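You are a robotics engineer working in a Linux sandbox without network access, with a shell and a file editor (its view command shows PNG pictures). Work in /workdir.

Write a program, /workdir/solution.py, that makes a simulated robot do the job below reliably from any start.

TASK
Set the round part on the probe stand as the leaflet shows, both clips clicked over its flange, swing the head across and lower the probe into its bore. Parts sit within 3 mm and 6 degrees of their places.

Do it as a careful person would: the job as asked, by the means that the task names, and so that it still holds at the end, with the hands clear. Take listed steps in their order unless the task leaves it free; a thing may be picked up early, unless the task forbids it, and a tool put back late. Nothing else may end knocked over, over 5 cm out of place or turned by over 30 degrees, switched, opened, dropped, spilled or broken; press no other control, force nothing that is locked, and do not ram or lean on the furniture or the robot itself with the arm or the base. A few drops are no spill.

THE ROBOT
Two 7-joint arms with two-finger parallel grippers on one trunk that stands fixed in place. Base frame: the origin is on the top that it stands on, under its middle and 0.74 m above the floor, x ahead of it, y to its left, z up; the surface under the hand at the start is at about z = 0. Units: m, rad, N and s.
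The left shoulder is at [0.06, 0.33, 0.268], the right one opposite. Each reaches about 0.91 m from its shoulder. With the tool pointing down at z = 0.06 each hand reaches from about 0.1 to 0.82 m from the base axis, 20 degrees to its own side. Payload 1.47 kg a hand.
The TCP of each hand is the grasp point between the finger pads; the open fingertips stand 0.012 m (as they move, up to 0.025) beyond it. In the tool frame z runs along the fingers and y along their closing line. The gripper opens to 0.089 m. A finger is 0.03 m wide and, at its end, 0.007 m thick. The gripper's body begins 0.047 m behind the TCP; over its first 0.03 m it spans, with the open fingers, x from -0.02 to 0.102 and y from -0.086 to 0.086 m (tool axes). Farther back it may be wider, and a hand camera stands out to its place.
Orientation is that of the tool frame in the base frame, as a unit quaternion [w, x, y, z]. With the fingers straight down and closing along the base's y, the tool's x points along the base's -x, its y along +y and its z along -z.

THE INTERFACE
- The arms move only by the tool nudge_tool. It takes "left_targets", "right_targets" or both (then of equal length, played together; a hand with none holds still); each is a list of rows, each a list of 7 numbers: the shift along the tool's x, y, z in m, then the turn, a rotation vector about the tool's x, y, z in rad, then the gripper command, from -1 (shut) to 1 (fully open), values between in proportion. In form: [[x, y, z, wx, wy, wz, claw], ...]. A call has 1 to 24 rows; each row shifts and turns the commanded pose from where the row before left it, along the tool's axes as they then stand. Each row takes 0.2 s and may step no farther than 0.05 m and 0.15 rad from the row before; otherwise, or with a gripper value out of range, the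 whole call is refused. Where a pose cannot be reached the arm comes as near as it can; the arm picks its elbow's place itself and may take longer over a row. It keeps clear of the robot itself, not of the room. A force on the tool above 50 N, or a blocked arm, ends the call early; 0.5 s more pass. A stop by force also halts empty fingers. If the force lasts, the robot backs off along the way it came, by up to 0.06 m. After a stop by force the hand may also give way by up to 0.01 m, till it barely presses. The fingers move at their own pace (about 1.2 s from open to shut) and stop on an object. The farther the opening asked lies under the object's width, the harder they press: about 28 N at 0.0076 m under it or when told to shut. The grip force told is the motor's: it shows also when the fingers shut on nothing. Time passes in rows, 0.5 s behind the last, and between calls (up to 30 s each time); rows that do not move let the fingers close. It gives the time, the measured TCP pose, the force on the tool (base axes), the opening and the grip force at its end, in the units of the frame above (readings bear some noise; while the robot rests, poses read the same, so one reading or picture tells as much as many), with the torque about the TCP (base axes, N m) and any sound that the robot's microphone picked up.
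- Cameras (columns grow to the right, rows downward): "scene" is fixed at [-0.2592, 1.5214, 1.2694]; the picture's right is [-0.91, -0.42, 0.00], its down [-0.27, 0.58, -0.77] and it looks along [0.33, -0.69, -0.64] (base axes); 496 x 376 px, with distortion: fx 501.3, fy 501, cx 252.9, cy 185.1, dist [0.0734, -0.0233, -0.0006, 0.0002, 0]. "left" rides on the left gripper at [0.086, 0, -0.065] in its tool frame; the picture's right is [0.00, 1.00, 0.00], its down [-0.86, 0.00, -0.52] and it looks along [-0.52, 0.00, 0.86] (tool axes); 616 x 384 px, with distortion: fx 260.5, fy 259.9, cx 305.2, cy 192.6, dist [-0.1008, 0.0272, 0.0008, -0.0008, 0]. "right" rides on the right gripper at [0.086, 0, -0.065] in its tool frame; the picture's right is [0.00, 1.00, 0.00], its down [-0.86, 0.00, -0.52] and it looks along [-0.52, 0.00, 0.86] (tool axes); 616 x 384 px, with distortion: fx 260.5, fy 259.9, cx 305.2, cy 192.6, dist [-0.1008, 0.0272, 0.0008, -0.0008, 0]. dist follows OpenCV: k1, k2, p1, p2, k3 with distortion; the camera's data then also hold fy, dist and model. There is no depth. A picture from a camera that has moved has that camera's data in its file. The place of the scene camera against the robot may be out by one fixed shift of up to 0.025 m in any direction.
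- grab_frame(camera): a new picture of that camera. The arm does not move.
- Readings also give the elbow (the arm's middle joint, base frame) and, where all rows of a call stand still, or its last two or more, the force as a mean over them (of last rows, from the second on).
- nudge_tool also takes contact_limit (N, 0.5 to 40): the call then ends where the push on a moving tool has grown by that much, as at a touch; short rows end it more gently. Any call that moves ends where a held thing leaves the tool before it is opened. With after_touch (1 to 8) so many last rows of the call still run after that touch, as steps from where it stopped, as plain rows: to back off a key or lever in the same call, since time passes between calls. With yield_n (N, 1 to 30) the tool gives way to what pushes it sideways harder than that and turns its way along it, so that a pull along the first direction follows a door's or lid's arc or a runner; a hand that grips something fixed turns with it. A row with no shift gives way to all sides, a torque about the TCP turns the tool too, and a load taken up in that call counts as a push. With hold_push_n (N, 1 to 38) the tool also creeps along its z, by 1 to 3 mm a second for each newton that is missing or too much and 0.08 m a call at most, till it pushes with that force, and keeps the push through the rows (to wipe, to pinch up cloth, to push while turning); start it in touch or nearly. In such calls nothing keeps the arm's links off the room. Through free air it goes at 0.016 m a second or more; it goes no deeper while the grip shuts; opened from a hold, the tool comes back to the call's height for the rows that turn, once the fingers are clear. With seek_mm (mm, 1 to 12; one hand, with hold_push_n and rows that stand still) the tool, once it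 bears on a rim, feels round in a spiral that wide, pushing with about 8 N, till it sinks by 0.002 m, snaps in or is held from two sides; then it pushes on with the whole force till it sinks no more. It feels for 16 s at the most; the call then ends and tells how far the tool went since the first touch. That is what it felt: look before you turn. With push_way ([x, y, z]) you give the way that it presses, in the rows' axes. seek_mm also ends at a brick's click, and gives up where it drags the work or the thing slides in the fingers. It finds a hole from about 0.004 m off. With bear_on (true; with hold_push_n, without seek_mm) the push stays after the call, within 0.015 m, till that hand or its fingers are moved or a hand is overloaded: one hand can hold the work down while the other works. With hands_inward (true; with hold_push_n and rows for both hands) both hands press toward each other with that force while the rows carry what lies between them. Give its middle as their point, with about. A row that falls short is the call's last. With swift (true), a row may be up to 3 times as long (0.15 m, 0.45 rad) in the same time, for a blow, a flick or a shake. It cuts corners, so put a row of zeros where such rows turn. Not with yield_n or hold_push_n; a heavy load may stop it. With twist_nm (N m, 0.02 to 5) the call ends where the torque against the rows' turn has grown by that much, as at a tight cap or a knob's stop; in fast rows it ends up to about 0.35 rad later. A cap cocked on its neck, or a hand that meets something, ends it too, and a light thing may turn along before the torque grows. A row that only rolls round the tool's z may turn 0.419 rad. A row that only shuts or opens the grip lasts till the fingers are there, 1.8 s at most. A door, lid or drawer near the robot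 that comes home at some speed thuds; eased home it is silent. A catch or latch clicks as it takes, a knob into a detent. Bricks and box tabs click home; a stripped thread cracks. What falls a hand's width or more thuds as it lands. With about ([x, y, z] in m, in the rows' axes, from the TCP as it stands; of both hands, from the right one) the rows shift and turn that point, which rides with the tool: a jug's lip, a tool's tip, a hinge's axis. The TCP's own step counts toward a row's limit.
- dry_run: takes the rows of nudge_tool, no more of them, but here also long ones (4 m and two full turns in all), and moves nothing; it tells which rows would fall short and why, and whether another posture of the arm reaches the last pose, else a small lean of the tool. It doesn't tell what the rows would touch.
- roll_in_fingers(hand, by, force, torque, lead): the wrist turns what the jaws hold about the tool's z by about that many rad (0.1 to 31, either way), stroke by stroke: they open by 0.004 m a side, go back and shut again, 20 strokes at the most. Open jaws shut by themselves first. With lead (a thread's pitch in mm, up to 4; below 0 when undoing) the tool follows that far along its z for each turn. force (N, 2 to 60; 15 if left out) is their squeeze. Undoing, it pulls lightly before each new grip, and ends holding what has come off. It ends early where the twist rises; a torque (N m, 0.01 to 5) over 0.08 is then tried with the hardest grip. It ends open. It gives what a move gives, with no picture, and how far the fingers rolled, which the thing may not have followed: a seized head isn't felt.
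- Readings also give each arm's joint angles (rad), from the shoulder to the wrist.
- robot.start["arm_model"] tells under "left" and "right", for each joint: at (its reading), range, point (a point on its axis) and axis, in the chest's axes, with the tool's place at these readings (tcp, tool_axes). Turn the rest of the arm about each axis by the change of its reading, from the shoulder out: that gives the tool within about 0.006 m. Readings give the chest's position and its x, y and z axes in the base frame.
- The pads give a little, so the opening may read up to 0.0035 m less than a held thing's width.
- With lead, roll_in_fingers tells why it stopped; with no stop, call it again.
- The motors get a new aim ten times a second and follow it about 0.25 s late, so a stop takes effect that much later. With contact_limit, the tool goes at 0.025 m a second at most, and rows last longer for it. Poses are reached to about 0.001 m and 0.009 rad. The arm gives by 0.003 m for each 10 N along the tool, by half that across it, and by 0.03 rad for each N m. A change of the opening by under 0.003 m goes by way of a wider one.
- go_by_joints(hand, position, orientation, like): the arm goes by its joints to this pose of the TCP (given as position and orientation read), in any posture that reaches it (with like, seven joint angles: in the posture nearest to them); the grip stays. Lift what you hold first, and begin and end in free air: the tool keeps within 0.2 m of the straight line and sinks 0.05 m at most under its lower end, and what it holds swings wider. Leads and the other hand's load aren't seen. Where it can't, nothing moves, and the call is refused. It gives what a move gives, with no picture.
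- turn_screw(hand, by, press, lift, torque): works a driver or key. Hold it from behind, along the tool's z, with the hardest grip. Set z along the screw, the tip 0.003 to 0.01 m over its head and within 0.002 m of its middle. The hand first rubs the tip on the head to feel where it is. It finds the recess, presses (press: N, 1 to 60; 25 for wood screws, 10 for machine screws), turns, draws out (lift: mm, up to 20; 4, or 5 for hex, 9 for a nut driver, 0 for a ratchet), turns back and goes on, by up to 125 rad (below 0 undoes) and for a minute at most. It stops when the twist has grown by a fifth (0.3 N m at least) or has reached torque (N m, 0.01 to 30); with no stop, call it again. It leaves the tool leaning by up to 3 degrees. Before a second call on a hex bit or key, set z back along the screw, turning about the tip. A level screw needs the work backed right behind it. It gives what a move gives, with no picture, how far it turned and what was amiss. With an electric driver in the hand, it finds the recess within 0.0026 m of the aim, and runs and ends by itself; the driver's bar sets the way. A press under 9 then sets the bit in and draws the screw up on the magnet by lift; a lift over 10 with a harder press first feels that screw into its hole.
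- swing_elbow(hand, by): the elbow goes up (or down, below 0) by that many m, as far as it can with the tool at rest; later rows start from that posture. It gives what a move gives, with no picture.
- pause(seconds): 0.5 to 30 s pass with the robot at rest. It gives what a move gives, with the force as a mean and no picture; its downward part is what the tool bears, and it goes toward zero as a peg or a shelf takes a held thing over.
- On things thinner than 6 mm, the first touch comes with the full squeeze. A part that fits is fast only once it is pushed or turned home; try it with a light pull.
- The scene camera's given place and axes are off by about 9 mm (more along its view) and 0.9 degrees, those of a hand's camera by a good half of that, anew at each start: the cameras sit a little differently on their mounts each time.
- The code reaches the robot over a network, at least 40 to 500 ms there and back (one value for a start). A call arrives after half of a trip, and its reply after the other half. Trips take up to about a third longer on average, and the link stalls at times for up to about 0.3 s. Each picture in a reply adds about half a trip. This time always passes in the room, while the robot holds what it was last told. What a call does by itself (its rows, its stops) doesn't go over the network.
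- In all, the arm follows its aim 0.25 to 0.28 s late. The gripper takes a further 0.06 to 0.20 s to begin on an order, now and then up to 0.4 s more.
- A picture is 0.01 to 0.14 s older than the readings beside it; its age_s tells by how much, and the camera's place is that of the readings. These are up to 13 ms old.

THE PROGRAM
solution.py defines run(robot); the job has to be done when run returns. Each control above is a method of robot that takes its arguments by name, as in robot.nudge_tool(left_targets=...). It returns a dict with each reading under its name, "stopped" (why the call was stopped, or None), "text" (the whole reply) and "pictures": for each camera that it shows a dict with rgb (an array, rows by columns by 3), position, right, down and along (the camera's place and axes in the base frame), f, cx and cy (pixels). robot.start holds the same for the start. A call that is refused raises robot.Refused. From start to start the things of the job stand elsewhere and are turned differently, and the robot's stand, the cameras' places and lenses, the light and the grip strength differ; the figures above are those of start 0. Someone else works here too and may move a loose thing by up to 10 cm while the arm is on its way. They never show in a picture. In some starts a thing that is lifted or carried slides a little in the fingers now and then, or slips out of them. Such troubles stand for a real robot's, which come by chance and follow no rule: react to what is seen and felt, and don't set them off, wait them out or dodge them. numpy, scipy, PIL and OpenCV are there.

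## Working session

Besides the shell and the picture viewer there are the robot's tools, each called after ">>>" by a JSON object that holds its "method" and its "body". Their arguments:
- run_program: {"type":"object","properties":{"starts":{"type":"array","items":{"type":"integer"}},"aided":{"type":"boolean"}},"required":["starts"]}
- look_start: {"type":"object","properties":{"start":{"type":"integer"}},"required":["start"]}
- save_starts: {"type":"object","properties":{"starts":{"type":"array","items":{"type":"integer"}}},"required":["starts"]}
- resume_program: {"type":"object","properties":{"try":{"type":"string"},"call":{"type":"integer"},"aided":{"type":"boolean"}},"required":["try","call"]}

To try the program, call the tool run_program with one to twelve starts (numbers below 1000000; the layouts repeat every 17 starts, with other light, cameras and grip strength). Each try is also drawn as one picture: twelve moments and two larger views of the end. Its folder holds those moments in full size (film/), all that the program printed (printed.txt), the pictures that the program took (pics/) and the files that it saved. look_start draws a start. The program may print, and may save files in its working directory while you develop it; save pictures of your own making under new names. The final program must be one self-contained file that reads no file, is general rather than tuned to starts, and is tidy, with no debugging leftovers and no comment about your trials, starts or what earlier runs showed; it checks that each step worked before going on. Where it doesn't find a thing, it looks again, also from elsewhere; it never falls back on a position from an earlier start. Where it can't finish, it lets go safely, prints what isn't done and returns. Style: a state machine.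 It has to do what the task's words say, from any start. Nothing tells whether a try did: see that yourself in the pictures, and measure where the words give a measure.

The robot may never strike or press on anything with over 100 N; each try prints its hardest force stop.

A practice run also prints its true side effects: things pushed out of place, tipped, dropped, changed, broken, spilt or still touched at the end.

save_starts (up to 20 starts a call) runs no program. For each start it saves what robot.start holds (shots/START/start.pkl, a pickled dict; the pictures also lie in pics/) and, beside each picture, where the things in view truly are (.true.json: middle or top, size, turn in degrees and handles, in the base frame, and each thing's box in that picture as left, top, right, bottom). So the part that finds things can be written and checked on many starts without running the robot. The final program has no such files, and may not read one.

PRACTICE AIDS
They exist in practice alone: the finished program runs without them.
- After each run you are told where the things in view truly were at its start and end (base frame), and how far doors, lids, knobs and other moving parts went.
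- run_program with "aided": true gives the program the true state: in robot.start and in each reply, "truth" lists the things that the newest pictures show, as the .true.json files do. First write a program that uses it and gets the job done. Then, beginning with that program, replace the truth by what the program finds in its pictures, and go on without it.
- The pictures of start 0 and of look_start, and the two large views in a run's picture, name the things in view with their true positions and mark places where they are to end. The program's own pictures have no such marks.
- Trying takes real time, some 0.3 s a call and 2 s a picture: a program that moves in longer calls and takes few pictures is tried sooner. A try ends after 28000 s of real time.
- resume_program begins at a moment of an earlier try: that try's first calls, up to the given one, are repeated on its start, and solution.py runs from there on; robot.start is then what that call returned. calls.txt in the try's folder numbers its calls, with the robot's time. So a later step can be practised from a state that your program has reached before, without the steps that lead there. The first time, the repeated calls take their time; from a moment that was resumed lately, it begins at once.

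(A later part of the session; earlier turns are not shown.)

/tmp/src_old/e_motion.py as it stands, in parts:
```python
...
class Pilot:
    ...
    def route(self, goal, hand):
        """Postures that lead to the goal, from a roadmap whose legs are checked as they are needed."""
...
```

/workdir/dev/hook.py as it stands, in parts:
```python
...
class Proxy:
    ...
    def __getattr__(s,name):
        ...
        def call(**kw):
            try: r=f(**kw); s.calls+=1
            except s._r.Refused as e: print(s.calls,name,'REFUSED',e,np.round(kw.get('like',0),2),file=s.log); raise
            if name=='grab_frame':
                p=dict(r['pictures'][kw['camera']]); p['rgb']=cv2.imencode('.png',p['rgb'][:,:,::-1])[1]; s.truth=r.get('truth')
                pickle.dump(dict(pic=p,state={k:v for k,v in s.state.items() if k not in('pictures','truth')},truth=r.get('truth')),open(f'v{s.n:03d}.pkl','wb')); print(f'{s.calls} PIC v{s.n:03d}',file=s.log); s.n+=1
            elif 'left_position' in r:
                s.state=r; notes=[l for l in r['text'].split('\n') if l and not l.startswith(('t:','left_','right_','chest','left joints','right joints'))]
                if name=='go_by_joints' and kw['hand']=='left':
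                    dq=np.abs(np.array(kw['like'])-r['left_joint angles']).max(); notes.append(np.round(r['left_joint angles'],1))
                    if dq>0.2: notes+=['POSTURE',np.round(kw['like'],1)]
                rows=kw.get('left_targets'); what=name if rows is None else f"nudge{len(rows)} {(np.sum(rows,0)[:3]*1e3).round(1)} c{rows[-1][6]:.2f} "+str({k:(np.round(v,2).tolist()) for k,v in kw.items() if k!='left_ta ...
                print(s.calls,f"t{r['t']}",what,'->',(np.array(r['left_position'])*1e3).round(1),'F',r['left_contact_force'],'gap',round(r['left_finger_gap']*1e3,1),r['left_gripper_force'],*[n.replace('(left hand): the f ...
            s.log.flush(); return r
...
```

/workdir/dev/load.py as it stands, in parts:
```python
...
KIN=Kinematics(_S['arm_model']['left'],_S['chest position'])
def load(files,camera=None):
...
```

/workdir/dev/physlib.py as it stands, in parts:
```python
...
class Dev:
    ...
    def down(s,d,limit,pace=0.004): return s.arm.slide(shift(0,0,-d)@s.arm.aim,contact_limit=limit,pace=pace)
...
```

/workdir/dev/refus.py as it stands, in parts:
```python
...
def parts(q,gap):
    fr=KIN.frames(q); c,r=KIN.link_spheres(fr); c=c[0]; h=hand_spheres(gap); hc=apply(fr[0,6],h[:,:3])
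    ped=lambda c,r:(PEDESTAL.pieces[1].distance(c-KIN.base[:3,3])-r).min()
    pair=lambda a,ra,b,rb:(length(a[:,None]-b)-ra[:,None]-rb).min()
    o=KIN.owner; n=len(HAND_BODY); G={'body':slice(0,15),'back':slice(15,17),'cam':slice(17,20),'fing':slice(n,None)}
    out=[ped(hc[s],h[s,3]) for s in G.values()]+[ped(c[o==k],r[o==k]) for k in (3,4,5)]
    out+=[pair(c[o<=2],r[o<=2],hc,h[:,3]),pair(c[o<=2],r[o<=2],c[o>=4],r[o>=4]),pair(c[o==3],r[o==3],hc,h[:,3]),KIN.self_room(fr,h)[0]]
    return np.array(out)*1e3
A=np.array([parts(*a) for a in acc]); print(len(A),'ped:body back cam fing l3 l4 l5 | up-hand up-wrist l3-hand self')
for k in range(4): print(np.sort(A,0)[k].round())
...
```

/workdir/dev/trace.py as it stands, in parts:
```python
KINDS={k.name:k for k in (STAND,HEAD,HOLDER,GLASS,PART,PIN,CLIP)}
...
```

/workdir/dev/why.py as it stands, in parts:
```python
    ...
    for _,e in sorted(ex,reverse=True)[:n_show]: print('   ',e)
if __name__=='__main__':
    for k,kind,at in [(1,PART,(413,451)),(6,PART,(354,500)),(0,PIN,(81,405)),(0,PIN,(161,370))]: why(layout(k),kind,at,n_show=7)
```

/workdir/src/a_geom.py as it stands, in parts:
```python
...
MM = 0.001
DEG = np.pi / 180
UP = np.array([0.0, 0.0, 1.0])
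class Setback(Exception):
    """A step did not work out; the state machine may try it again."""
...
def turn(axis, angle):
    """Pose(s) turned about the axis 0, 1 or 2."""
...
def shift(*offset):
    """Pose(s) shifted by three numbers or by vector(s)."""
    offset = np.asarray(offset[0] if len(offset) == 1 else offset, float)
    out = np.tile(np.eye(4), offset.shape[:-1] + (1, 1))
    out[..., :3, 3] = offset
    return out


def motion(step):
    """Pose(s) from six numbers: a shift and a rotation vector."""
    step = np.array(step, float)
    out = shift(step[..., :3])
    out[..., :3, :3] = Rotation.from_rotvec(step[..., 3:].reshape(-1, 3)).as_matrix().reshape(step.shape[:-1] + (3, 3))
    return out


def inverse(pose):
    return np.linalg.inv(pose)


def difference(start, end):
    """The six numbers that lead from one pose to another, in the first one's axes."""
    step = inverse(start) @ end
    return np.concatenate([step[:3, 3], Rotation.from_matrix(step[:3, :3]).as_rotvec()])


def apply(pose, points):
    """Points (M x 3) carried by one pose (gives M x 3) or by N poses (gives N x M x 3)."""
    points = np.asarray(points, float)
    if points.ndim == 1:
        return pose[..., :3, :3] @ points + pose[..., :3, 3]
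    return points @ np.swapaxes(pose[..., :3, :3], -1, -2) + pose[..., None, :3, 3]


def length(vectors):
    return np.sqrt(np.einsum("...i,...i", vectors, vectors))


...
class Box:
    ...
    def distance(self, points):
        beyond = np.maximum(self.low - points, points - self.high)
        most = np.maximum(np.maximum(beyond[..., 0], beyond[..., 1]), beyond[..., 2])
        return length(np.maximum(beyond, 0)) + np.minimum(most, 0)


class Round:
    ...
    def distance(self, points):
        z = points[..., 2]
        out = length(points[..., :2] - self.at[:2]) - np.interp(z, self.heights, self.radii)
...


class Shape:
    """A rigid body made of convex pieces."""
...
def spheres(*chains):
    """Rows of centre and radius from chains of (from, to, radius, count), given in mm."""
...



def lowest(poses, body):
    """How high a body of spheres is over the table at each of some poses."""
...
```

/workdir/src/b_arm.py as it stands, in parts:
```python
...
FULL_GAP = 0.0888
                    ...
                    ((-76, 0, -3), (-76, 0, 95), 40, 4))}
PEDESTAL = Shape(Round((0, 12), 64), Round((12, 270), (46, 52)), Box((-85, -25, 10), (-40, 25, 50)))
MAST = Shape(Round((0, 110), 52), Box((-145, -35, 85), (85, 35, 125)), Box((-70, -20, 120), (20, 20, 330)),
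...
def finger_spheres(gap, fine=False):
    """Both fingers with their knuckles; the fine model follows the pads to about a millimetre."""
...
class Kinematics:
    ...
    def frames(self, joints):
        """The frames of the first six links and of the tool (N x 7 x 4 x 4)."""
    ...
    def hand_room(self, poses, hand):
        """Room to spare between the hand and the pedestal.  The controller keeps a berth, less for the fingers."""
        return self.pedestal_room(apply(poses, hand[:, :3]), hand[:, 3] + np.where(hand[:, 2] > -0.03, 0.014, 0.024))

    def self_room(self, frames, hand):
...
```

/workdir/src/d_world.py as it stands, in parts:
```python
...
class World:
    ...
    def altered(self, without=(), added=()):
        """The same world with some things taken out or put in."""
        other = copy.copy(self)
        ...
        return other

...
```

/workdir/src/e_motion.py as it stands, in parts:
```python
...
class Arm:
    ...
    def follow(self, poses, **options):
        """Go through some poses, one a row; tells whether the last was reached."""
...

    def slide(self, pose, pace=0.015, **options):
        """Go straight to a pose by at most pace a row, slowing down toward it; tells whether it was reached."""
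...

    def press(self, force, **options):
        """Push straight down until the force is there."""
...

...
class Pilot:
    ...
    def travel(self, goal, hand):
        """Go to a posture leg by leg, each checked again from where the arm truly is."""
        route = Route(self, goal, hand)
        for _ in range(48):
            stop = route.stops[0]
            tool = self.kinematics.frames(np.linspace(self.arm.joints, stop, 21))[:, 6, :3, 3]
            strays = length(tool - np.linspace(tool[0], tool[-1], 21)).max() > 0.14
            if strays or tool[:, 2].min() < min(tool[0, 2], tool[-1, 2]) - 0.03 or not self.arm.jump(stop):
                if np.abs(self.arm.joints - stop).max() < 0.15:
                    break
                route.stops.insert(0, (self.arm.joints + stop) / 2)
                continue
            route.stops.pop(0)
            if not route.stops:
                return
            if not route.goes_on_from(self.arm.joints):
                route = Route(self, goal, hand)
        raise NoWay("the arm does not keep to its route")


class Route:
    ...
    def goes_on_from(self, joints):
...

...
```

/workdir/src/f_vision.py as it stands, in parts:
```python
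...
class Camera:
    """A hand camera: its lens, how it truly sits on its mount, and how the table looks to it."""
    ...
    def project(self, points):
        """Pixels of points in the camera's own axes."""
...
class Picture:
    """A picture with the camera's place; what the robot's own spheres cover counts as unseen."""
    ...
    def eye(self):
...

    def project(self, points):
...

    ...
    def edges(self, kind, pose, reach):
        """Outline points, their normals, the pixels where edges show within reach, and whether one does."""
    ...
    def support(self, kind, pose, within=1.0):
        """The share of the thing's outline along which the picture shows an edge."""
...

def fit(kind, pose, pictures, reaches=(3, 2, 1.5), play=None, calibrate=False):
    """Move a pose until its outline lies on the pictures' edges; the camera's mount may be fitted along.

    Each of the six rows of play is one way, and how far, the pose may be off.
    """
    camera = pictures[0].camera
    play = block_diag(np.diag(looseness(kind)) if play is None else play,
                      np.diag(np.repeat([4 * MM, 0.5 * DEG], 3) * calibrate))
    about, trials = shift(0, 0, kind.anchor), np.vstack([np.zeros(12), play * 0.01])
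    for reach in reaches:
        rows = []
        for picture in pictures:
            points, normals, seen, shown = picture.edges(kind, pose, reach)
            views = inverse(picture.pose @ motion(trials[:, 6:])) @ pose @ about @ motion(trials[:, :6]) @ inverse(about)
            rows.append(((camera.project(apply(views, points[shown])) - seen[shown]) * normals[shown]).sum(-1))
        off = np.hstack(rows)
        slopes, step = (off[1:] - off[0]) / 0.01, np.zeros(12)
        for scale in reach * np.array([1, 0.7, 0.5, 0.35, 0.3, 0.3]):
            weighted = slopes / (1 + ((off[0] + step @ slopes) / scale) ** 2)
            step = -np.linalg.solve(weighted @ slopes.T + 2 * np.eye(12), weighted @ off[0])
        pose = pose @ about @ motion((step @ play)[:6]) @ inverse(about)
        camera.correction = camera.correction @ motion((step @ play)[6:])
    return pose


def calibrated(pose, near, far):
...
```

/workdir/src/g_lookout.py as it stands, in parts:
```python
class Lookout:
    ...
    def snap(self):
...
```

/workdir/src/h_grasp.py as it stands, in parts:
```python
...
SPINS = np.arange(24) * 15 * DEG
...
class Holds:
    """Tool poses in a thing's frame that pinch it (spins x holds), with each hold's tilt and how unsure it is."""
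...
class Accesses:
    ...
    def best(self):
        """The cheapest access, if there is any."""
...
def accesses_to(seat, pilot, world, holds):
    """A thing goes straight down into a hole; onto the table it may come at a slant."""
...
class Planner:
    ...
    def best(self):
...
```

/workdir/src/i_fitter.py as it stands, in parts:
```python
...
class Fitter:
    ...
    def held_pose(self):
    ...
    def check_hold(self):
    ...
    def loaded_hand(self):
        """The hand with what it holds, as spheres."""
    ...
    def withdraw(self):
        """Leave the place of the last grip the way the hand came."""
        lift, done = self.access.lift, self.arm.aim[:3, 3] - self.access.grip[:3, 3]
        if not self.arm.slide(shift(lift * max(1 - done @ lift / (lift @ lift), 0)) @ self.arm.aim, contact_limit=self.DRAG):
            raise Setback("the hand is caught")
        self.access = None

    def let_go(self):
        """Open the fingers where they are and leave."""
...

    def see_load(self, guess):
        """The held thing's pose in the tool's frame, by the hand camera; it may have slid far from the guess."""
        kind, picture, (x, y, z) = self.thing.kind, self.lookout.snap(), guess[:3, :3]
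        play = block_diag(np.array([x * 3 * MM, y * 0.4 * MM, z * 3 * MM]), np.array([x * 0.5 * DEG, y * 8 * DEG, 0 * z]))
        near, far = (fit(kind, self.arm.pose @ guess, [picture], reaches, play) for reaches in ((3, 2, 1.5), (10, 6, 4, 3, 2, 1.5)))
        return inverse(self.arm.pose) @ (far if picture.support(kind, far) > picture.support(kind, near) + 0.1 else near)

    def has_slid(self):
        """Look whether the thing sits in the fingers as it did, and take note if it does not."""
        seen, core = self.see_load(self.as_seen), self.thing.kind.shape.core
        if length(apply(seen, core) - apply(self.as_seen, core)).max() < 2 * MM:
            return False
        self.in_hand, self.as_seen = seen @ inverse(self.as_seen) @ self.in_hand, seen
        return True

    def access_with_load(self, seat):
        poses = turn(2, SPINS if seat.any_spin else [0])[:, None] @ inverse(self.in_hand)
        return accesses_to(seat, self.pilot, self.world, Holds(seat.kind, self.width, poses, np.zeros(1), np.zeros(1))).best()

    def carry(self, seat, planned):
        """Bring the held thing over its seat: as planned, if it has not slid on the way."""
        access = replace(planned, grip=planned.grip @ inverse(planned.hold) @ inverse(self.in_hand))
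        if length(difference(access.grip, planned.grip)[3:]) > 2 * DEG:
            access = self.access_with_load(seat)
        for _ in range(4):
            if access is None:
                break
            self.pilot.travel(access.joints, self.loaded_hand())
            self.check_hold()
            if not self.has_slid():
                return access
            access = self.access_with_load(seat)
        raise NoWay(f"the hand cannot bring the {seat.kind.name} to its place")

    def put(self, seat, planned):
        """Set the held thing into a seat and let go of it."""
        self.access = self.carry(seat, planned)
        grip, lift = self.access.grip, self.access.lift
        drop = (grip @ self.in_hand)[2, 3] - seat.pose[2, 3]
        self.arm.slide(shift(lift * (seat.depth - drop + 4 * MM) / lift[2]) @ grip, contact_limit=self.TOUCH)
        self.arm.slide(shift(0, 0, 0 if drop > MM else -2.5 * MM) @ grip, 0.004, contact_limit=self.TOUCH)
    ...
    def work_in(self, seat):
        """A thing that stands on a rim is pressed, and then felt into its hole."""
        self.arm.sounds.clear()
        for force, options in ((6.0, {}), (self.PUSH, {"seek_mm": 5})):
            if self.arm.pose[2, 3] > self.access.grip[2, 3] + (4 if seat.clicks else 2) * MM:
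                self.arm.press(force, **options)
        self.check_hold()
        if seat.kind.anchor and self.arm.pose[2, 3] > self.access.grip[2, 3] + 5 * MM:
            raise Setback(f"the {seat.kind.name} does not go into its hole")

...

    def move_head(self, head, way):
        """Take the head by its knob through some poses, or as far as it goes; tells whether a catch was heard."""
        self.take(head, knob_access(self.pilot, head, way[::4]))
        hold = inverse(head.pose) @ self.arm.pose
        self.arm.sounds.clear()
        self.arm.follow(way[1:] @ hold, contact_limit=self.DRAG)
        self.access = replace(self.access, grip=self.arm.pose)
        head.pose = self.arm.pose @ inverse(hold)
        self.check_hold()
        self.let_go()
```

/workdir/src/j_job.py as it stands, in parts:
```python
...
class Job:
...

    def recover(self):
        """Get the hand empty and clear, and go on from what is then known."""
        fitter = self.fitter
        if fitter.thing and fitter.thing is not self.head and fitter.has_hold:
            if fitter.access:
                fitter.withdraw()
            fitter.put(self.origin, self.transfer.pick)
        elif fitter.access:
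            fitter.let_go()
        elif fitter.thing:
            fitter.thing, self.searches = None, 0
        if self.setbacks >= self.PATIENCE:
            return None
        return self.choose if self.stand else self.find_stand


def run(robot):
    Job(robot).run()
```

```bash
cd /workdir && cat >> dev/refus.py <<'E'
print('--- pedestal axis in the tool frame (nearest point to the hand), gap')
def rel(q):
    T=KIN.frames(q)[0,6]; line=KIN.base[:3,3]+np.linspace(0,.27,55)[:,None]*UP; loc=apply(inverse(T),line)
    k=length(loc-[0,0,-.06]).argmin(); return loc[k]*1e3, inverse(T)[:3,2], line[k,2]*1e3
R=[]
for q,gap,cur,name in ref:
    p=parts(q,gap)
    if p[-1]<20: R.append(('R',q,gap))
R=list({tuple(q):(a,q,g) for a,q,g in R}.values())+[('a',q,g) for (q,g),p in zip(acc,A) if parts(q,FULL_GAP)[[0,1,2,3]].min()<32]
for a,q,g in sorted(R,key=lambda r:parts(r[1],FULL_GAP)[3]):
    l,d,z=rel(q); print(a,parts(q,FULL_GAP)[[0,1,2,3,6,7]].round(),l.round(),d.round(1),round(z),round(g*1e3))
E
OMP_NUM_THREADS=1 python dev/refus.py | sed -n '/---/,$p'
```

```text
--- pedestal axis in the tool frame (nearest point to the hand), gap
R [ 35.  57. 130.  10.  84.  74.] [-71.  97.   1.] [-0.5  0.2 -0.8] 140 20
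R [ 37.  66. 131.  11.  90.  79.] [-62. 108.   2.] [-0.5  0.2 -0.8] 145 20
R [ 37.  62. 132.  12.  87.  78.] [-69. 103.   1.] [-0.5  0.2 -0.9] 145 20
R [ 37.  38. 131.  13.  83.  55.] [-92.  56.   6.] [-0.6  0.  -0.8] 155 89
R [ 39.  60. 134.  15.  87.  75.] [-76. 100.   0.] [-0.5  0.2 -0.9] 145 20
a [ 29.  50. 103.  15.  43.  48.] [-65. 119. -60.] [-0. -0. -1.] 145 20
R [ 43.  65. 139.  18.  96.  82.] [-77.  99.   9.] [-0.5  0.2 -0.9] 145 20
R [ 40.  45. 134.  19.  78.  64.] [-95.  75.  -3.] [-0.5 -0.  -0.9] 140 20
R [ 43.  38. 134.  19.  85.  55.] [-100.   44.    5.] [-0.6 -0.  -0.8] 160 89
R [ 41.  44. 135.  20.  79.  64.] [-97.  71.  -3.] [-0.5  0.  -0.9] 140 20
R [ 53. 123.  50.  20. 118.  64.] [ 69. 106.  23.] [ 0.8 -0.  -0.6] 130 89
R [ 41.  45. 135.  20.  78.  64.] [-96.  75.  -3.] [-0.5  0.  -0.9] 140 20
a [ 52. 122.  54.  22. 116.  73.] [ 64. 115.  16.] [ 0.8 -0.  -0.6] 120 89
a [ 35.  38. 127.  23.  68.  51.] [-98.  80. -21.] [-0.4  0.  -0.9] 150 89
a [ 53. 123.  56.  24. 118.  74.] [ 63. 116.  18.] [ 0.8  0.  -0.6] 120 89
R [ 59. 129.  53.  24. 125.  65.] [  74. -104.   29.] [ 0.8 -0.  -0.6] 120 89
a [ 47.  40. 137.  24.  89.  61.] [-103.  -40.    8.] [-0.6 -0.  -0.8] 155 89
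R [ 28.  40. 112.  25.  50.  50.] [-84. 100. -46.] [-0.2  0.  -1. ] 155 89
R [ 46.  44. 139.  25.  84.  66.] [-105.   59.    2.] [-0.5  0.  -0.9] 140 20
R [ 62. 132.  52.  26. 128.  63.] [78. 97. 36.] [ 0.8 -0.  -0.6] 130 89
a [35. 93. 43. 26. 38. 45.] [ 79. 114. -73.] [-0.2  0.  -1. ] 155 89
a [ 49.  44. 140.  26.  92.  58.] [-106.  -43.    9.] [-0.6  0.  -0.8] 160 89
R [ 63. 133.  58.  26. 130.  66.] [  74. -100.   39.] [ 0.8 -0.1 -0.6] 130 89
R [ 37.  32. 126.  27.  66.  47.] [-106.  -62.  -22.] [-0.3  0.  -0.9] 150 60
a [41. 98. 54. 27. 46. 51.] [  75. -125.  -74.] [-0.2 -0.  -1. ] 155 89
a [ 59. 113.  89.  28.  91.  56.] [ 18. 162. -36.] [ 0.8  0.  -0.6] 135 89
R [ 38.  31. 127.  28.  66.  55.] [-108.  -60.  -24.] [-0.3  0.  -0.9] 135 60
a [37. 96. 45. 28. 41. 35.] [  81. -117.  -72.] [-0.2  0.  -1. ] 155 89
a [41. 99. 51. 29. 45. 51.] [ 77. 123. -74.] [-0.2  0.  -1. ] 155 89
a [ 52.  64. 148.  29. 101.  77.] [-97.  93.   5.] [-0.6  0.  -0.8] 155 89
a [ 51.  44. 141.  29.  92.  61.] [-108.   39.   10.] [-0.6 -0.  -0.8] 160 89
a [ 52.  44. 141.  29.  93.  63.] [-108.   39.   10.] [-0.6  0.  -0.8] 160 89
a [36. 95. 41. 29. 38. 38.] [  83. -113.  -74.] [-0.2  0.  -1. ] 155 89
a [41. 99. 51. 30. 45. 52.] [ 80. 123. -71.] [-0.2 -0.  -1. ] 150 89
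R [ 53.  67. 149.  30. 100.  82.] [ -93. -101.    5.] [-0.6 -0.  -0.8] 140 89
a [ 60. 116.  90.  30.  95.  59.] [ 20. 163. -33.] [ 0.8  0.  -0.6] 135 89
R [ 31.  37. 115.  30.  51.  48.] [-93. -92. -46.] [-0.2  0.  -1. ] 155 89
a [ 64. 113.  99.  31.  99.  59.] [  7. 169. -50.] [ 0.8  0.  -0.6] 120 89
R [ 32.  37. 116.  32.  51.  49.] [-95. -91. -47.] [-0.2  0.  -1. ] 155 89
a [ 55.  68. 151.  32. 100.  87.] [-95.  99.   7.] [-0.6  0.  -0.8] 140 89
R [ 57. 130.  58.  32. 106.  73.] [ 83. 113.  11.] [ 0.5  0.2 -0.8] 135 89
R [ 58. 130.  29.  32. 104.  55.] [105.  80.  12.] [ 0.6 -0.  -0.8] 125 89
R [ 54.  47. 145.  33.  92.  66.] [-113.   48.    5.] [-0.5  0.  -0.9] 150 20
R [ 35.  36. 119.  35.  53.  51.] [-101.  -86.  -47.] [-0.2  0.  -1. ] 155 89
a [ 34.  30. 118.  35.  50.  44.] [-105.   74.  -41.] [-0.2 -0.  -1. ] 150 89
a [ 44.  29. 130.  36.  68.  54.] [-115.  -43.  -20.] [-0.3  0.  -0.9] 135 60
a [34. 96. 29. 36. 35. 46.] [  94. -101.  -72.] [-0.2  0.  -1. ] 150 89
a [ 62. 134.  30.  36. 113.  36.] [108.  77.  21.] [ 0.6  0.  -0.8] 205 89
a [ 45.  30. 131.  36.  69.  86.] [-114.  -43.  -20.] [-0.3 -0.  -0.9] 90 52
a [36. 98. 29. 38. 36. 46.] [  96. -102.  -75.] [-0.2 -0.  -1. ] 155 89
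a [ 39. 107.  25.  40.  55.  58.] [100. -97. -49.] [ 0.1  0.  -1. ] 145 89
a [ 42. 110.  27.  43.  58.  60.] [102. -99. -49.] [ 0.1  0.  -1. ] 145 89
a [ 51.  28. 132.  48.  70.  47.] [-121.   16.  -17.] [-0.3 -0.  -0.9] 145 20
a [ 52.  29. 133.  48.  71.  78.] [-121.   16.  -17.] [-0.3  0.  -0.9] 100 12
a [ 57.  31. 133.  61.  62.  47.] [-133.  -34.  -37.] [-0.2 -0.  -1. ] 150 89
a [ 61. 129.  30.  64.  75.  59.] [126. -96. -46.] [ 0.1  0.  -1. ] 150 89
a [ 60.  28. 133.  72.  61.  44.] [-136.    2.  -41.] [-0.2  0.  -1. ] 155 89
a [ 57.  28. 131.  85.  51.  59.] [-143.   -4.  -61.] [ 0. -0. -1.] 135 60
a [ 58.  29. 132.  87.  51.  92.] [-143.   -4.  -60.] [ 0. -0. -1.] 90 52
a [ 64. 129.  32.  95.  62.  57.] [ 148.   81. -119.] [-0.4 -0.  -0.9] 215 89
a [ 70. 135.  31. 106.  61.  37.] [ 159.   70. -119.] [-0.4  0.  -0.9] 195 89
a [ 95. 159.  31. 127.  95.  35.] [188. -42. -87.] [-0.2  0.  -1. ] 220 89
```

```bash
cd /workdir && cat > dev/refus2.py <<'E'
src=open('/workdir/dev/refus.py').read(); exec(src[:src.index("A=np.array")])
A=np.array([parts(*a) for a in acc])
Rq=np.array(list({tuple(q) for q,g,c,n in ref if parts(q,g)[-1]<20})); Aq=np.array([q for (q,g),p in zip(acc,A) if p[:4].min()<70])
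print(len(Rq),len(Aq))
TR,TA=KIN.frames(Rq)[:,6],KIN.frames(Aq)[:,6]
def room(T,x,y,z):
    c=apply(T,np.array([[x,y,z],[x,-y,z],[x,0,z]])*MM)-KIN.base[:3,3]; return length(c[...,:2]).min(1)*1e3
res=[]
for x in range(-40,41,5):
  for y in range(0,91,5):
    for z in range(-100,41,5):
        r,a=room(TR,x,y,z),room(TA,x,y,z); res.append(((r[:,None]<a).mean(),(r<a.min()).sum(),x,y,z,a.min().round(),np.sort(r)[-4:].round(),(a<r.max()).sum()))
for r in sorted(res,key=lambda r:-r[0])[:8]: print(r)
E
OMP_NUM_THREADS=1 python dev/refus2.py; grep -h -A3 dry_run runs/0*/log.txt runs/0*/printed.txt 2>/dev/null | head -20
```

```text
25 198
(np.float64(0.9808080808080808), np.int64(11), 0, 45, -5, np.float64(90.0), array([101., 102., 102., 102.]), np.int64(11))
(np.float64(0.9806060606060606), np.int64(6), 0, 50, -10, np.float64(89.0), array([101., 101., 103., 105.]), np.int64(18))
(np.float64(0.9806060606060606), np.int64(7), 0, 50, -5, np.float64(86.0), array([ 98., 100., 100., 102.]), np.int64(14))
(np.float64(0.9806060606060606), np.int64(7), 0, 50, 0, np.float64(84.0), array([ 96.,  97.,  99., 100.]), np.int64(12))
(np.float64(0.9806060606060606), np.int64(5), 0, 55, -5, np.float64(83.0), array([ 96.,  98.,  99., 103.]), np.int64(21))
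(np.float64(0.9804040404040404), np.int64(12), 0, 45, -15, np.float64(95.0), array([104., 106., 107., 107.]), np.int64(14))
(np.float64(0.9804040404040404), np.int64(7), 0, 50, -15, np.float64(92.0), array([102., 103., 106., 107.]), np.int64(19))
(np.float64(0.9802020202020202), np.int64(11), 0, 45, -10, np.float64(93.0), array([103., 104., 104., 105.]), np.int64(14))
```

```bash
cd /workdir && cat > dev/holdset.py <<'E'
exec(open('/workdir/dev/off.py').read())
def holdsets(run):
    L=open(f'runs/{run}/log.txt').read().split('\n'); out=[]; pic=None
    for l in L:
        if 'STATE plan' in l: call=int(l.split()[-1]); cur=None
        if ' PIC ' in l: pic=int(l[-3:])
        if l.startswith('# load'):
            if cur is None: cur=[]; out.append((call,cur))
            cur.append(pic)
    for call,ks in out:
        d=pickle.load(open(f'runs/{run}/s{call:03d}.pkl','rb')); n,pose,_,_=d['things'][d['target']-2]; kind=KINDS[n]
        P=[]
        for k in ks:
            v=pickle.load(open(f'runs/{run}/v{k:03d}.pkl','rb')); v['pic']['rgb']=cv2.imdecode(v['pic']['rgb'],1)[:,:,::-1].copy()
            cam=Camera(v['pic']); cam.correction,cam.gains,cam.table_green=d['cam']; st=v['state']
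            T=shift(st['left_position']); T[:3,:3]=Rotation.from_quat(np.roll(st['left_orientation'],-1)).as_matrix()
            fs=finger_spheres(st['left_finger_gap']+6*MM,fine=True); p=Picture(cam,v['pic'],np.c_[apply(T,fs[:,:3]),fs[:,3]]); p.tool=T; p.k=k; p.truth=v.get('truth'); P.append(p)
        h=inverse(P[0].tool)@pose; a=apply(h,[0,0,kind.anchor])
        if abs(h[1,2])<0.5: h=shift(a*[1,0,1])@motion([0,0,0,*np.cross(h[:3,2],h[:3,2]*[1,0,1]/length(h[:3,2]*[1,0,1]))])@shift(-a)@h
        yield kind,h,P
E
cat > dev/holdtest.py <<'E'
exec(open('/workdir/dev/holdset.py').read())
def fit2(kind,pose,pic,play,reaches,sb=0.7,w=12):
    about=shift(kind.shape.middle); n=len(play); total=np.zeros(n+1); start=pose
    at=lambda t: start@about@motion(t@play)@inverse(about)
    for reach in reaches:
        pose=at(total[:n]); points,normals,seen,shown=pic.edges(kind,pose,reach)
        off=((pic.project(apply(at(total[:n]+np.vstack([np.zeros(n),0.01*np.eye(n)])),points[shown]))-seen[shown])*normals[shown]).sum(-1)
        slopes=np.vstack([(off[1:]-off[0])/0.01,np.full(off.shape[1],sb)]); base=off[0]+total[n]*sb; step=np.zeros(n+1)
        for scale in reach*np.array([1,.7,.5,.35,.3,.3]):
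            W=slopes/(1+((base+step@slopes)/scale)**2)
            step=-np.linalg.solve(W@slopes.T+w*np.eye(n+1),W@base+w*total)
        total+=step
    return at(total[:n]),total[n]*sb
def see(kind,h,p,down):
    x,y,z=h[:3,:3]; g=down[0]*x+down[2]*z; g/=length(g); c=np.cross(g,y)
    play=np.array([[*g*4*MM,0,0,0],[*c*1.5*MM,0,0,0],[*y*.5*MM,0,0,0],[0,0,0,*y*4*DEG]])
    (a,ba),(b,bb)=(fit2(kind,p.tool@h,p,play,r) for r in((3,2,2,1.5),(12,8,5,3,2,1.5)))
    sa,sb=p.support(kind,a),p.support(kind,b)
    return (inverse(p.tool)@b,bb,sb,'F') if sb>sa+.1 else (inverse(p.tool)@a,ba,sa,' ')
if __name__=='__main__':
  for run in sys.argv[1:]:
    for kind,h,P in holdsets(run):
        m=shift(kind.shape.middle); row=[]; ref=h
        for i,p in enumerate(P[:4]):
            e,b,s,f=see(kind,h,p,-p.tool[2,:3]); d=((e@m)[:3,3]-(ref@m)[:3,3])*1e3; t=(h[:3,:3]@difference(ref,e)[3:])[1]/DEG
            row.append(f'{d[0]:4.1f} {d[2]:4.1f} {t:4.1f}° s{s:.1f}{f}')
            if i==0: ref=e
        print(run[-2:],f'{P[0].k:3d}',kind.name[-4:],' | '.join(row))
E
OMP_NUM_THREADS=1 python dev/holdtest.py 023_start36 023_start38 023_start39 023_start43
```

```text
36  14 sert -0.2  0.7 -0.3° s0.9  |  0.3  0.1  0.1° s0.9 
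36  23  pin -0.2  0.3 -0.9° s0.8  |  0.3  0.8  0.0° s0.7  |  0.4  0.7 -0.0° s0.7 
36  36  pin -0.2  0.4 -1.0° s0.9  |  0.0 -0.3 -0.2° s0.4  | -0.2 -0.3 -0.5° s0.5  | -0.0  0.0 -0.3° s0.7 
36  44  pin -0.3 -0.0 -0.8° s0.7  |  0.1  0.6 -0.4° s0.4 
36  65  pin  0.1  0.5  0.0° s0.4  | -0.2  0.1 -0.9° s0.5 
36  74 part  0.8 -0.2 -1.0° s0.4  | -0.7  0.4  0.5° s0.6 
36  86 clip  0.2  0.8  0.0° s0.5  | -1.1 -0.8  0.3° s0.3  | -1.2 -0.8  0.4° s0.3  | -1.5 -0.9  0.5° s0.2 
36  99 clip  0.1  0.3 -0.3° s0.6  | -0.2 -0.3  0.4° s0.3  | -0.7 -0.3  0.7° s0.3  | -0.8 -0.3  0.8° s0.3 
36 112 clip -0.0  0.5  1.1° s0.4  | -0.2 -0.8  0.5° s0.5  | -0.1 -1.3 -0.3° s0.5 
36 119 clip  0.1  0.5  0.7° s0.4  | -1.4 -0.4  0.0° s0.3  | -1.2 -0.4 -0.1° s0.3  | -1.2 -0.4 -0.1° s0.3 
36 132 clip  0.1  0.6  0.6° s0.5  | -0.2 -0.6 -0.6° s0.3  | -0.8 -0.5 -0.1° s0.3  | -0.6 -0.5 -0.3° s0.3 
36 146 clip  0.2  1.0  0.9° s0.6  | -0.7 -0.9 -0.6° s0.3  | -0.8 -1.0 -0.6° s0.2  | -0.9 -1.0 -0.5° s0.2 
36 163 clip -0.1  0.2  0.8° s0.6  | -0.9 -0.2 -0.4° s0.3  | -1.1 -0.2 -0.2° s0.3  | -1.0 -0.2 -0.3° s0.3 
36 177 clip  0.3  1.3  0.8° s0.4  | -0.2 -1.3 -0.8° s0.2  | -0.8 -1.3 -0.5° s0.3  | -0.5 -1.3 -0.6° s0.3 
36 189 clip  0.1  0.5  0.3° s0.4  | -1.3 -0.5  0.2° s0.3  | -1.3 -0.5  0.2° s0.3  | -0.9 -0.5 -0.0° s0.3 
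36 198 clip -0.5  0.6  0.3° s0.4  |  0.3 -0.6  0.1° s0.3  |  0.0 -0.2  0.6° s0.4 
36 211 clip  0.1  0.5 -0.6° s0.4  | -0.9 -0.4  1.1° s0.3  | -0.9 -0.4  1.1° s0.3  | -0.8 -0.4  1.1° s0.3 
38  14 sert -0.5  0.1  0.2° s0.8  |  0.2  0.0 -0.2° s0.9 
38  23  pin -0.3 -0.0 -0.7° s0.8  |  0.5  0.8  0.1° s0.4  |  0.6  1.0  0.0° s0.6 
38  33  pin -0.2 -0.3 -1.3° s0.6 
38  38  pin -0.1 -0.3  0.1° s0.5  | -0.2 -0.4 -1.2° s0.6  | -0.2 -0.2 -0.7° s0.6  | -0.3 -0.4 -1.0° s0.6 
38  65  pin -0.5 -0.5  1.6° s0.7  |  0.3  0.8 -0.6° s0.4  |  0.2  0.6 -0.6° s0.5 
38  72  pin -2.4  0.6 -0.1° s0.8  |  2.4 -0.3  0.0° s0.6  |  2.6 -0.0  0.0° s0.6 
38  82 part  0.0 -0.1 -1.0° s0.8  | -0.2 -0.8 -0.7° s0.7 
38  94 clip -0.1  0.1  0.4° s0.4  | -0.5 -0.1 -0.3° s0.2  | -0.8 -0.2 -0.2° s0.2  | -0.2 -2.4  0.4° s0.3F
39  17 sert -0.4  0.7  0.1° s0.7  |  2.3  2.7 -2.7° s0.5F
43  14 sert -0.8  0.2 -1.4° s0.9  | -0.4  0.3  0.4° s0.9 
43  23  pin  0.0  0.1 -0.0° s0.1  | -0.3  0.1 -0.8° s0.7  | -0.2  0.1 -0.7° s0.8 
43  33  pin -0.2 -0.5 -0.9° s0.7  | -0.3 -1.1 -0.3° s0.6  | -0.3 -0.8 -0.3° s0.5  | -0.1  0.3 -0.2° s0.5 
43  45  pin -0.3 -0.8 -0.8° s0.7  |  0.2  0.9 -0.1° s0.5  |  0.2  1.2 -0.4° s0.6 
43  55  pin -0.1 -0.7 -0.6° s0.8  | -0.2  0.8 -0.1° s0.6 
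43  64 part -0.2 -0.4 -1.7° s0.8  |  0.1  0.5  0.6° s0.6 
43  76 clip -0.1  0.4  0.2° s0.4  |  0.1 -0.2 -0.3° s0.2  | -0.0 -0.1  0.2° s0.4  |  0.1  0.4  0.1° s0.4 
```

```bash
cd /workdir && python - <<'E'
import re
def sub(f,a,b):
    s=open(f).read(); assert s.count(a)==1,(f,a,s.count(a)); open(f,'w').write(s.replace(a,b))
# fit with a tether
sub('src/f_vision.py','''def fit(kind, pose, pictures, reaches=(3, 2, 1.5), play=None, calibrate=False):
    """Move a pose until its outline lies on the pictures' edges; the camera's mount may be fitted along.

    Each of the six rows of play is one way, and how far, the pose may be off.
    """''','''def fit(kind, pose, pictures, reaches=(3, 2, 1.5), play=None, calibrate=False, tethered=False):
    """Move a pose until its outline lies on the pictures' edges; the camera's mount may be fitted along.

    Each of the six rows of play is one way, and how far, the pose may be off.  A tethered fit stays near the given
    pose, and lets all edges be a little out alike: shading does that, and one picture would take it for distance.
    """''')
sub('src/f_vision.py','''    about, trials = shift(0, 0, kind.anchor), np.vstack([np.zeros(12), play * 0.01])
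''','''    about, trials = shift(0, 0, kind.anchor), np.vstack([np.zeros(12), play * 0.01])
    gone, tether, swell = np.zeros(13), 10 * tethered, 0.7 * tethered
''')
sub('src/f_vision.py','''        off = np.hstack(rows)
        slopes, step = (off[1:] - off[0]) / 0.01, np.zeros(12)
        for scale in reach * np.array([1, 0.7, 0.5, 0.35, 0.3, 0.3]):
            weighted = slopes / (1 + ((off[0] + step @ slopes) / scale) ** 2)
            step = -np.linalg.solve(weighted @ slopes.T + 2 * np.eye(12), weighted @ off[0])
        pose = pose @ about @ motion((step @ play)[:6]) @ inverse(about)
        camera.correction = camera.correction @ motion((step @ play)[6:])
''','''        off = np.hstack(rows)
        slopes = np.vstack([(off[1:] - off[0]) / 0.01, np.full(off.shape[1], swell)])
        off, step = off[0] + swell * gone[12], np.zeros(13)
        for scale in reach * np.array([1, 0.7, 0.5, 0.35, 0.3, 0.3]):
            weighted = slopes / (1 + ((off + step @ slopes) / scale) ** 2)
            step = -np.linalg.solve(weighted @ slopes.T + (2 + tether) * np.eye(13), weighted @ off + tether * gone)
        gone += step
        pose = pose @ about @ motion(step[:12] @ play[:, :6]) @ inverse(about)
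        camera.correction = camera.correction @ motion(step[:12] @ play[:, 6:])
''')
# keep-out
sub('src/b_arm.py','''PEDESTAL = Shape(''','''KEEP_OUT = spheres(((0, -45, -8), (0, 45, -8), 42, 2))      # what the controller reckons for the fingers, open or shut
PEDESTAL = Shape(''')
sub('src/b_arm.py','''        """Room to spare between the hand and the pedestal.  The controller keeps a berth, less for the fingers."""
''','''        """Room to spare between the hand and the pedestal.  The controller keeps a berth, less for the fingers."""
        hand = np.vstack([hand, KEEP_OUT])
''')
sub('src/e_motion.py','''            if not route.goes_on_from(self.arm.joints):''','''            if np.abs(self.arm.joints - stop).max() > 0.04 and not route.goes_on_from(self.arm.joints):''')
s=open('src/i_fitter.py').read()
a=s.index('    def see_load'); b=s.index('    def move_head')
s=s[:a]+'''    def see_load(self, guess):
        """The held thing's pose in the tool's frame, by the hand camera.  If it has slid, then most likely downward."""
        kind, picture, pose = self.thing.kind, self.lookout.snap(), self.arm.pose @ guess
        closing, down = guess[1, :3], -pose[2, :3]
        down = down - (down @ closing) * closing
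        play = block_diag(np.array([down * 4, np.cross(down, closing) * 1.5, closing * 0.5]) * MM,
                          np.outer([4 * DEG, 0, 0], closing))
        near, far = (fit(kind, pose, [picture], reaches, play, tethered=True)
                     for reaches in ((3, 2, 2, 1.5), (12, 8, 5, 3, 2, 1.5)))
        return inverse(self.arm.pose) @ (far if picture.support(kind, far) > picture.support(kind, near) + 0.15 else near)

    def note_slide(self):
        """Look whether the thing sits in the fingers as it did, and take note if it does not."""
        seen, core = self.see_load(self.as_seen), self.thing.kind.shape.core
        if length(apply(seen, core) - apply(self.as_seen, core)).max() > 2 * MM:
            self.in_hand, self.as_seen = seen @ inverse(self.as_seen) @ self.in_hand, seen

    def access_with_load(self, seat):
        poses = turn(2, SPINS if seat.any_spin else [0])[:, None] @ inverse(self.in_hand)
        holds = Holds(seat.kind, self.width, poses, np.zeros(1), np.zeros(1))
        return accesses_to(seat, self.pilot, self.world, holds).best()

    def adapted(self, seat, access):
        """The access for the thing as it now sits in the fingers; if it has tipped too far, it goes in as it is."""
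        goal, foot = access.grip @ inverse(access.hold), seat.kind.shape.pieces[0].vertices.mean(0)
        grip = goal @ inverse(self.in_hand)
        if length(difference(grip, access.grip)[3:]) > 5 * DEG:
            other = self.access_with_load(seat)
            if other:
                return other
            grip = shift(apply(goal, foot) - apply(access.grip @ self.in_hand, foot)) @ access.grip
        return replace(access, grip=grip, hold=inverse(self.in_hand))

    def carry(self, seat, access):
        """Bring the held thing over its seat; gives the access that fits it there."""
        for _ in range(3):
            joints = access.joints
            self.pilot.travel(joints, self.loaded_hand())
            self.check_hold()
            self.note_slide()
            access = self.adapted(seat, access)
            if access.joints is joints:
                return access
        raise Setback(f"the {seat.kind.name} keeps sliding in the fingers")

    def put(self, seat, planned):
        """Set the held thing into a seat and let go of it."""
        self.access = self.carry(seat, planned)
        grip, lift = self.access.grip, self.access.lift
        drop = (grip @ self.in_hand)[2, 3] - seat.pose[2, 3]
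        self.arm.sounds.clear()
        self.arm.slide(shift(lift) @ grip, contact_limit=self.TOUCH)
        if self.arm.slide(shift(lift * (seat.depth - drop + 5 * MM) / lift[2]) @ grip, contact_limit=self.TOUCH):
            lag = (self.arm.aim - self.arm.pose)[:2, 3].clip(-MM, MM)
            self.arm.slide(shift(*lag, 0 if drop > MM else -2.5 * MM) @ grip, 0.004, contact_limit=self.TOUCH)
        self.check_hold()
        if seat.depth:
            self.work_in(seat)
        if seat.clicks:
            self.click_home()
        self.thing.pose = shift(0, 0, seat.pose[2, 3] - self.held_pose[2, 3]) @ self.held_pose
        self.world.things.append(self.thing)
        self.let_go()
        if seat.clicks and not self.has_clicked:
            raise Setback(f"{seat.name} has sprung out again")

    def work_in(self, seat):
        """A thing that stands on a rim is pressed, and then felt into its hole."""
        for force, options in ((6.0, {}), (self.PUSH, {"seek_mm": 5})):
            if self.arm.pose[2, 3] > self.access.grip[2, 3] + (4 if seat.clicks else 2) * MM and not self.has_clicked:
                self.arm.press(force, **options)
        self.check_hold()
        if seat.kind.anchor and self.arm.pose[2, 3] > self.access.grip[2, 3] + 6 * MM:
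            raise Setback(f"the {seat.kind.name} does not go into its hole")

    @property
    def has_clicked(self):
        return self.arm.sounds[-1:] == ["snap"]

    def click_home(self):
        """Press the clip down, harder each time, until it is heard to snap in."""
        for force in (5.0, self.PUSH, self.DRAG):
            if not self.has_clicked:
                self.arm.press(force)
        if not self.has_clicked:
            raise Setback("the clip does not click home")

    def set_down(self):
        """With nowhere to take it, lower the held thing until it rests on what is under it."""
        over = self.arm.aim
        self.arm.slide(shift(0, 0, -lowest(over, self.loaded_hand()) - 0.01) @ over, contact_limit=self.TOUCH)
        self.arm.grip(self.width + 8 * MM)
        self.thing = None
        self.arm.slide(over, contact_limit=self.DRAG)

'''+s[b:]
s=s.replace('''or as far as it goes; tells whether a catch was heard."""''','''or as far as it goes."""''').replace('''        self.arm.sounds.clear()
        self.arm.follow(way''','''        self.arm.follow(way''')
s=s.replace('''            raise Setback("the hand is caught")''','''            raise Setback("the hand is caught, or has lost its load")''')
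open('src/i_fitter.py','w').write(s)
s=open('src/j_job.py').read()
a=s.index('    def recover'); b=s.index('def run(robot)')
s=s[:a]+'''    def recover(self):
        """Get the hand empty and clear, and go on from what is then known."""
        fitter = self.fitter
        is_lost = fitter.thing and not fitter.has_hold and fitter.thing is not self.head
        if is_lost:
            self.world.things = self.world.altered([fitter.thing]).things
            self.last_seen, self.searches, fitter.thing = fitter.held_pose[:3, 3], 0, None
        if fitter.thing and fitter.thing is not self.head:
            self.put_back()
        elif fitter.access:
            fitter.let_go()
        if self.setbacks >= self.PATIENCE:
            return None
        return self.search if is_lost else self.choose if self.stand else self.find_stand

    def put_back(self):
        """Return the held thing to where it was taken from, or else set it down where the hand is."""
        fitter = self.fitter
        if fitter.access:
            fitter.withdraw()
        try:
            fitter.put(self.origin, self.transfer.pick)
        except NoWay:
            self.last_seen, self.searches = fitter.held_pose[:3, 3], 0
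            fitter.set_down()


'''+s[b:]
open('src/j_job.py','w').write(s)
sub('dev/hook.py',"not l.startswith(('t:','left_','right_','chest','left joints','right joints'))","not re.match(r't:|right|chest|left joints|left_(position|orientation|contact_force|torque|finger_gap|gripper_force|joint angles|elbow|mean force)',l)")
E
./mk.sh hook trace; cat dev/plan1.py
```

```text
2028 solution.py
exec(open('/workdir/dev/off.py').read())
lean=lambda a: round(np.arccos(-a.grip[2,2].clip(-1,1))/DEG)
slant=lambda a: (f"~{np.arccos(a.lift[2]/length(a.lift))/DEG:.0f}" if a.lift[2]<0.04 else '')+('F' if abs(a.joints[4])>1.6 else '')
def routed(job,q,hand):
    t0=time.process_time()
    try: r=Route(job.pilot,q,hand); s=f"{len(r.stops)}"+(f"({len(r.nodes)}n)" if len(r.nodes)>150 else '')
    except NoWay: s='NOWAY'
    setq(job,q); return s
def plan_layout(k):
    job=layout(k); out=[]
    for seat in job.seats:
        kind=seat.kind; t0=time.process_time(); s=kind.name[:4]
        if not job.loose(kind): continue
        thing=min(job.loose(kind),key=lambda t:-0.5*t.is_upright-0.3*t.quality)
        for _ in range(4):
            for ang,play in ((0,4),(0,2.5),(40,4)):
                job.head.pose=job.stand.pose@COLUMN@turn(2,ang*DEG); t1=time.process_time(); tr=Planner(job.pilot,thing,seat,play*MM).best()
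                if tr: s+=(f' @{ang}' if ang else '')+(' tight' if play<4 else '')+f' p{time.process_time()-t1:.0f}s'; break
            if not tr: s+=f" NONE{(thing.middle[:2]*1e3).round()}"; break
            g=tr.goal; s+=f" {'S' if g is seat else 'H' if g.depth else 'T'+str((g.pose[:2,3]*1e3).round())}{tr.cost:.1f} {lean(tr.pick)}{slant(tr.pick)}/{lean(tr.put)}{slant(tr.put)}"
            if tr.pick.width==0.0125: s+=' shank'
            s+=' r'+routed(job,tr.pick.joints,hand_spheres(tr.pick.opening)); job.world.things.remove(thing)
            core=apply(inverse(tr.pick.hold),kind.shape.core[::2]); s+=','+routed(job,tr.put.joints,np.vstack([hand_spheres(tr.pick.width),np.insert(core,3,0.4*kind.shape.reach,1)]))
            thing.pose=g.pose.copy(); job.world.things.append(thing)
            if g is seat: break
            if g.depth and not kind.is_round: thing.pose=tr.put.grip@inverse(tr.put.hold); thing.pose[2,3]=g.pose[2,3]
        out.append(s+f" {time.process_time()-t0:.0f}s"); thing.pose=seat.pose; seat.thing=thing
    print(k,' | '.join(out),flush=True)
if __name__=='__main__':
    for k in map(int,sys.argv[1:]): plan_layout(k)
```

```bash
cd /workdir && export OMP_NUM_THREADS=1; ls lay; (timeout 560 python dev/plan1.py 0 1 2 3 4 5 6 7 > /tmp/p1.txt 2>&1 &  timeout 560 python dev/plan1.py 8 9 11 12 13 14 15 16 > /tmp/p2.txt 2>&1; wait); cat /tmp/p1.txt /tmp/p2.txt | sed 's/ p[0-9]s//g; s/ [0-9]s / /g'
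```

```text
s000.pkl
s001.pkl
s002.pkl
s003.pkl
s004.pkl
s005.pkl
s006.pkl
s007.pkl
s008.pkl
s009.pkl
s011.pkl
s012.pkl
s013.pkl
s014.pkl
s015.pkl
s016.pkl
0 glas S7.6 60F/60 r3,2 | cent S4.7 60/60 r3,5(231n) | cent S1.0 0/0 r3,3 | cent T[377. 187.]7.3 25/25 r2,2 T[121. -99.]0.9 0/0 r3,2 S5.5 60/30 r2,3 15s | roun S1.8 0/0 r2,2 | clip S3.5 56/30 r3,3 | clip T[410. 204.]3.9 33/33 r2,2 H4.1 8/80 r2,3 S2.2 20/20 r2,2 14s
1 glas S5.1 0/0F r3(198n),7(1013n) | cent S1.8 20/20F r5,3 | cent S1.9 30/30 r5,2 | cent S1.7 0/0F r2,2 | roun @40 S2.6 20/20 r3,4 | clip H4.8 8F/80 r2,4 S2.2 0/0F r2,2 11s | clip T[370.  12.]2.3 6/6 shank r2,3 H4.0 6/80 r2,4 S1.8 10/10 r1,2 15s
2 glas S5.6 0F/0F r1,3(193n) | cent S2.1 20/20F r2,3 | cent S2.7 30/30 r4(187n),2 | cent S1.7 0/0F r2,3 | roun S4.5 40~55F/40 r3,5(184n) | clip T[408.  25.]2.9 1F/1 r2,4(206n) H4.8 9/80 r2,4 S2.3 0/0F r2,2 21s | clip H4.1 9/80 r2,3 S1.7 10/10 r2,2 8s
3 glas S4.7 0/0 r2,4 | cent S2.6 30/30F r1,3 | cent S1.6 0/0F r2,3 | cent S1.5 0/0F r2,2 | roun S2.8 30/30 r4,2 | clip S4.7 5F/90 r3,4 | clip H5.0 47/40 r4(319n),3 S1.8 10/10 r1,2 12s
4 glas S4.1 0/0 r2,2 | cent S1.7 10/10 r2,4 | cent S1.2 0/0 r2,3 | cent S1.4 0/0 r1,2 | roun S2.0 10/10 r1,2 | clip S6.5 11/90 r3,3 | clip H5.5 44/40 r2,3 S2.0 10/10 r1,2 15s
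5 glas S6.9 60/60 r2,7(292n) | cent S2.9 30/30F r3,4 | cent S1.8 0/0F r4,3 | cent S1.9 20/20 r2,3 | roun S4.1 40~55F/40 r6,6(326n) | clip H5.3 48/40 r1,2 S2.0 10/10 r1,5 10s | clip T[382. -12.]1.6 7/7 shank r2,3 H3.9 7/80 r3,3 S1.9 10/10 r2,2 10s
6 glas S5.6 0F/0 r2,4(232n) | cent S1.9 20/20F r3,3 | cent S1.8 0/0F r2,2 | cent S1.9 20/20 r2,3 | roun @40 S2.6 20/20 r6(193n),4 | clip T[397.  50.]2.1 2/2 r3,4 H4.3 8/80 r2,4 S2.0 0/0 r1,3(358n) 16s | clip NONE[ 69. 250.] 11s
7 glas S4.0 0/0 r2,2 | cent S1.7 20/20 r3,3 | cent S1.8 0F/0 r4,4 | cent S1.6 0/0 r1,2 | roun S3.2 40~55/40 r3,4 | clip S4.0 8F/80 r4,3 | clip H4.4 8/80 r3,4 S1.7 0/0 r1,2 9s
8 cent S1.3 0/0 r1,3 | cent S3.9 48F/10 r3,3 | cent tight T[ 60. 702.]9.5 40/40 r2,4(305n) S4.9 10/80 r3,2 | roun S1.6 0/0 r2,2 | clip S4.5 5F/90 r3,5 | clip H4.3 9/80 r3,3 S1.8 10/10 r2,2 9s
9 glas S6.8 60/60 r3,5 | cent S2.0 30/30 r3(153n),3 | cent S1.5 10/10 r1,2 | cent S1.3 0/0 r4,4 | roun S2.1 0F/0 r4,3 | clip T[ 51. 648.]3.3 22/22 r1,3 H4.5 9/80 r2,3 S2.3 10/10 r1,2 14s | clip T[ 69. 648.]2.4 2/2 r5(306n),3(712n) H4.6 8/80 r2,4 S2.0 10/10 r1,2 15s
11 glas S3.9 0/0 r2,3 | cent S1.6 10/10 r1,2 | cent S1.2 0/0 r1,2 | cent S1.3 0/0 r3,2 | roun S2.3 40/40 r2,3 | clip T[134. 646.]1.7 7/7 shank r4,2 S3.8 8/80 r2,3 | clip H4.4 7/80 r2,2 S2.2 20/20 r2,2 11s
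12 glas S4.5 0/0 r2,2 | cent S2.5 20/20F r5(303n),3 | cent S2.1 10F/10 r1,3(154n) | cent S1.8 0/0F r1,4 | roun S2.4 0F/0F r1,2 | clip S3.4 49~49/60 r3,2 | clip T[429. 237.]3.0 9F/9 shank r3,3 H4.4 8/80 r2,3 S1.7 10/10 r2,2 18s
13 glas T[120. 624.]7.7 40/40 r2,3 S4.0 0/0 r1,2 | cent S1.7 20/20 r1,2 | cent S4.7 10/80 r3,3 | cent S5.9 60/30 r3,2 | roun S1.4 0/0 r1,3 | clip H5.0 8/80 r2,3 S2.4 20/20 r1,2 11s | clip T[420. 314.]1.6 2/2 shank r3,3 H4.0 8/80 r2,3 S2.3 20/20 r1,2 14s
14 glas S5.6 0F/0F r2,3 | cent S2.6 20/20F r4,4 | cent S2.9 40/40F r3,4 | cent S1.8 0/0F r3(163n),2 | roun S2.1 0/0F r1,3(205n) | clip H4.2 7/80 r2,3 S2.2 0/0F r2,2 16s | clip H5.5 9F/80 r2,4 S1.7 10/10 r2,2 9s
15 glas S3.9 0/0 r3,2 | cent S1.7 20/20 r1,2 | cent S1.1 0/0 r3,3 | cent S2.2 30/30 r1,3 | roun @40 S2.7 20/20 r6(192n),3(173n) | clip H6.6 10/80 r3,3 S2.4 20/20 r2,2 15s | clip H4.4 9/80 r2,3 S2.2 20/20 r2,2 11s
16 glas S4.7 0/0 r2,2 | cent S2.9 30/30F r2,3 | cent S1.7 0/0F r3,2 | cent S2.2 30/30 r2,3 | roun S2.2 30/30 r2,2 | clip S4.0 3/90 r4,4 | clip H4.5 9/80 r2(205n),3 S1.9 10/10 r1,2 9s
```

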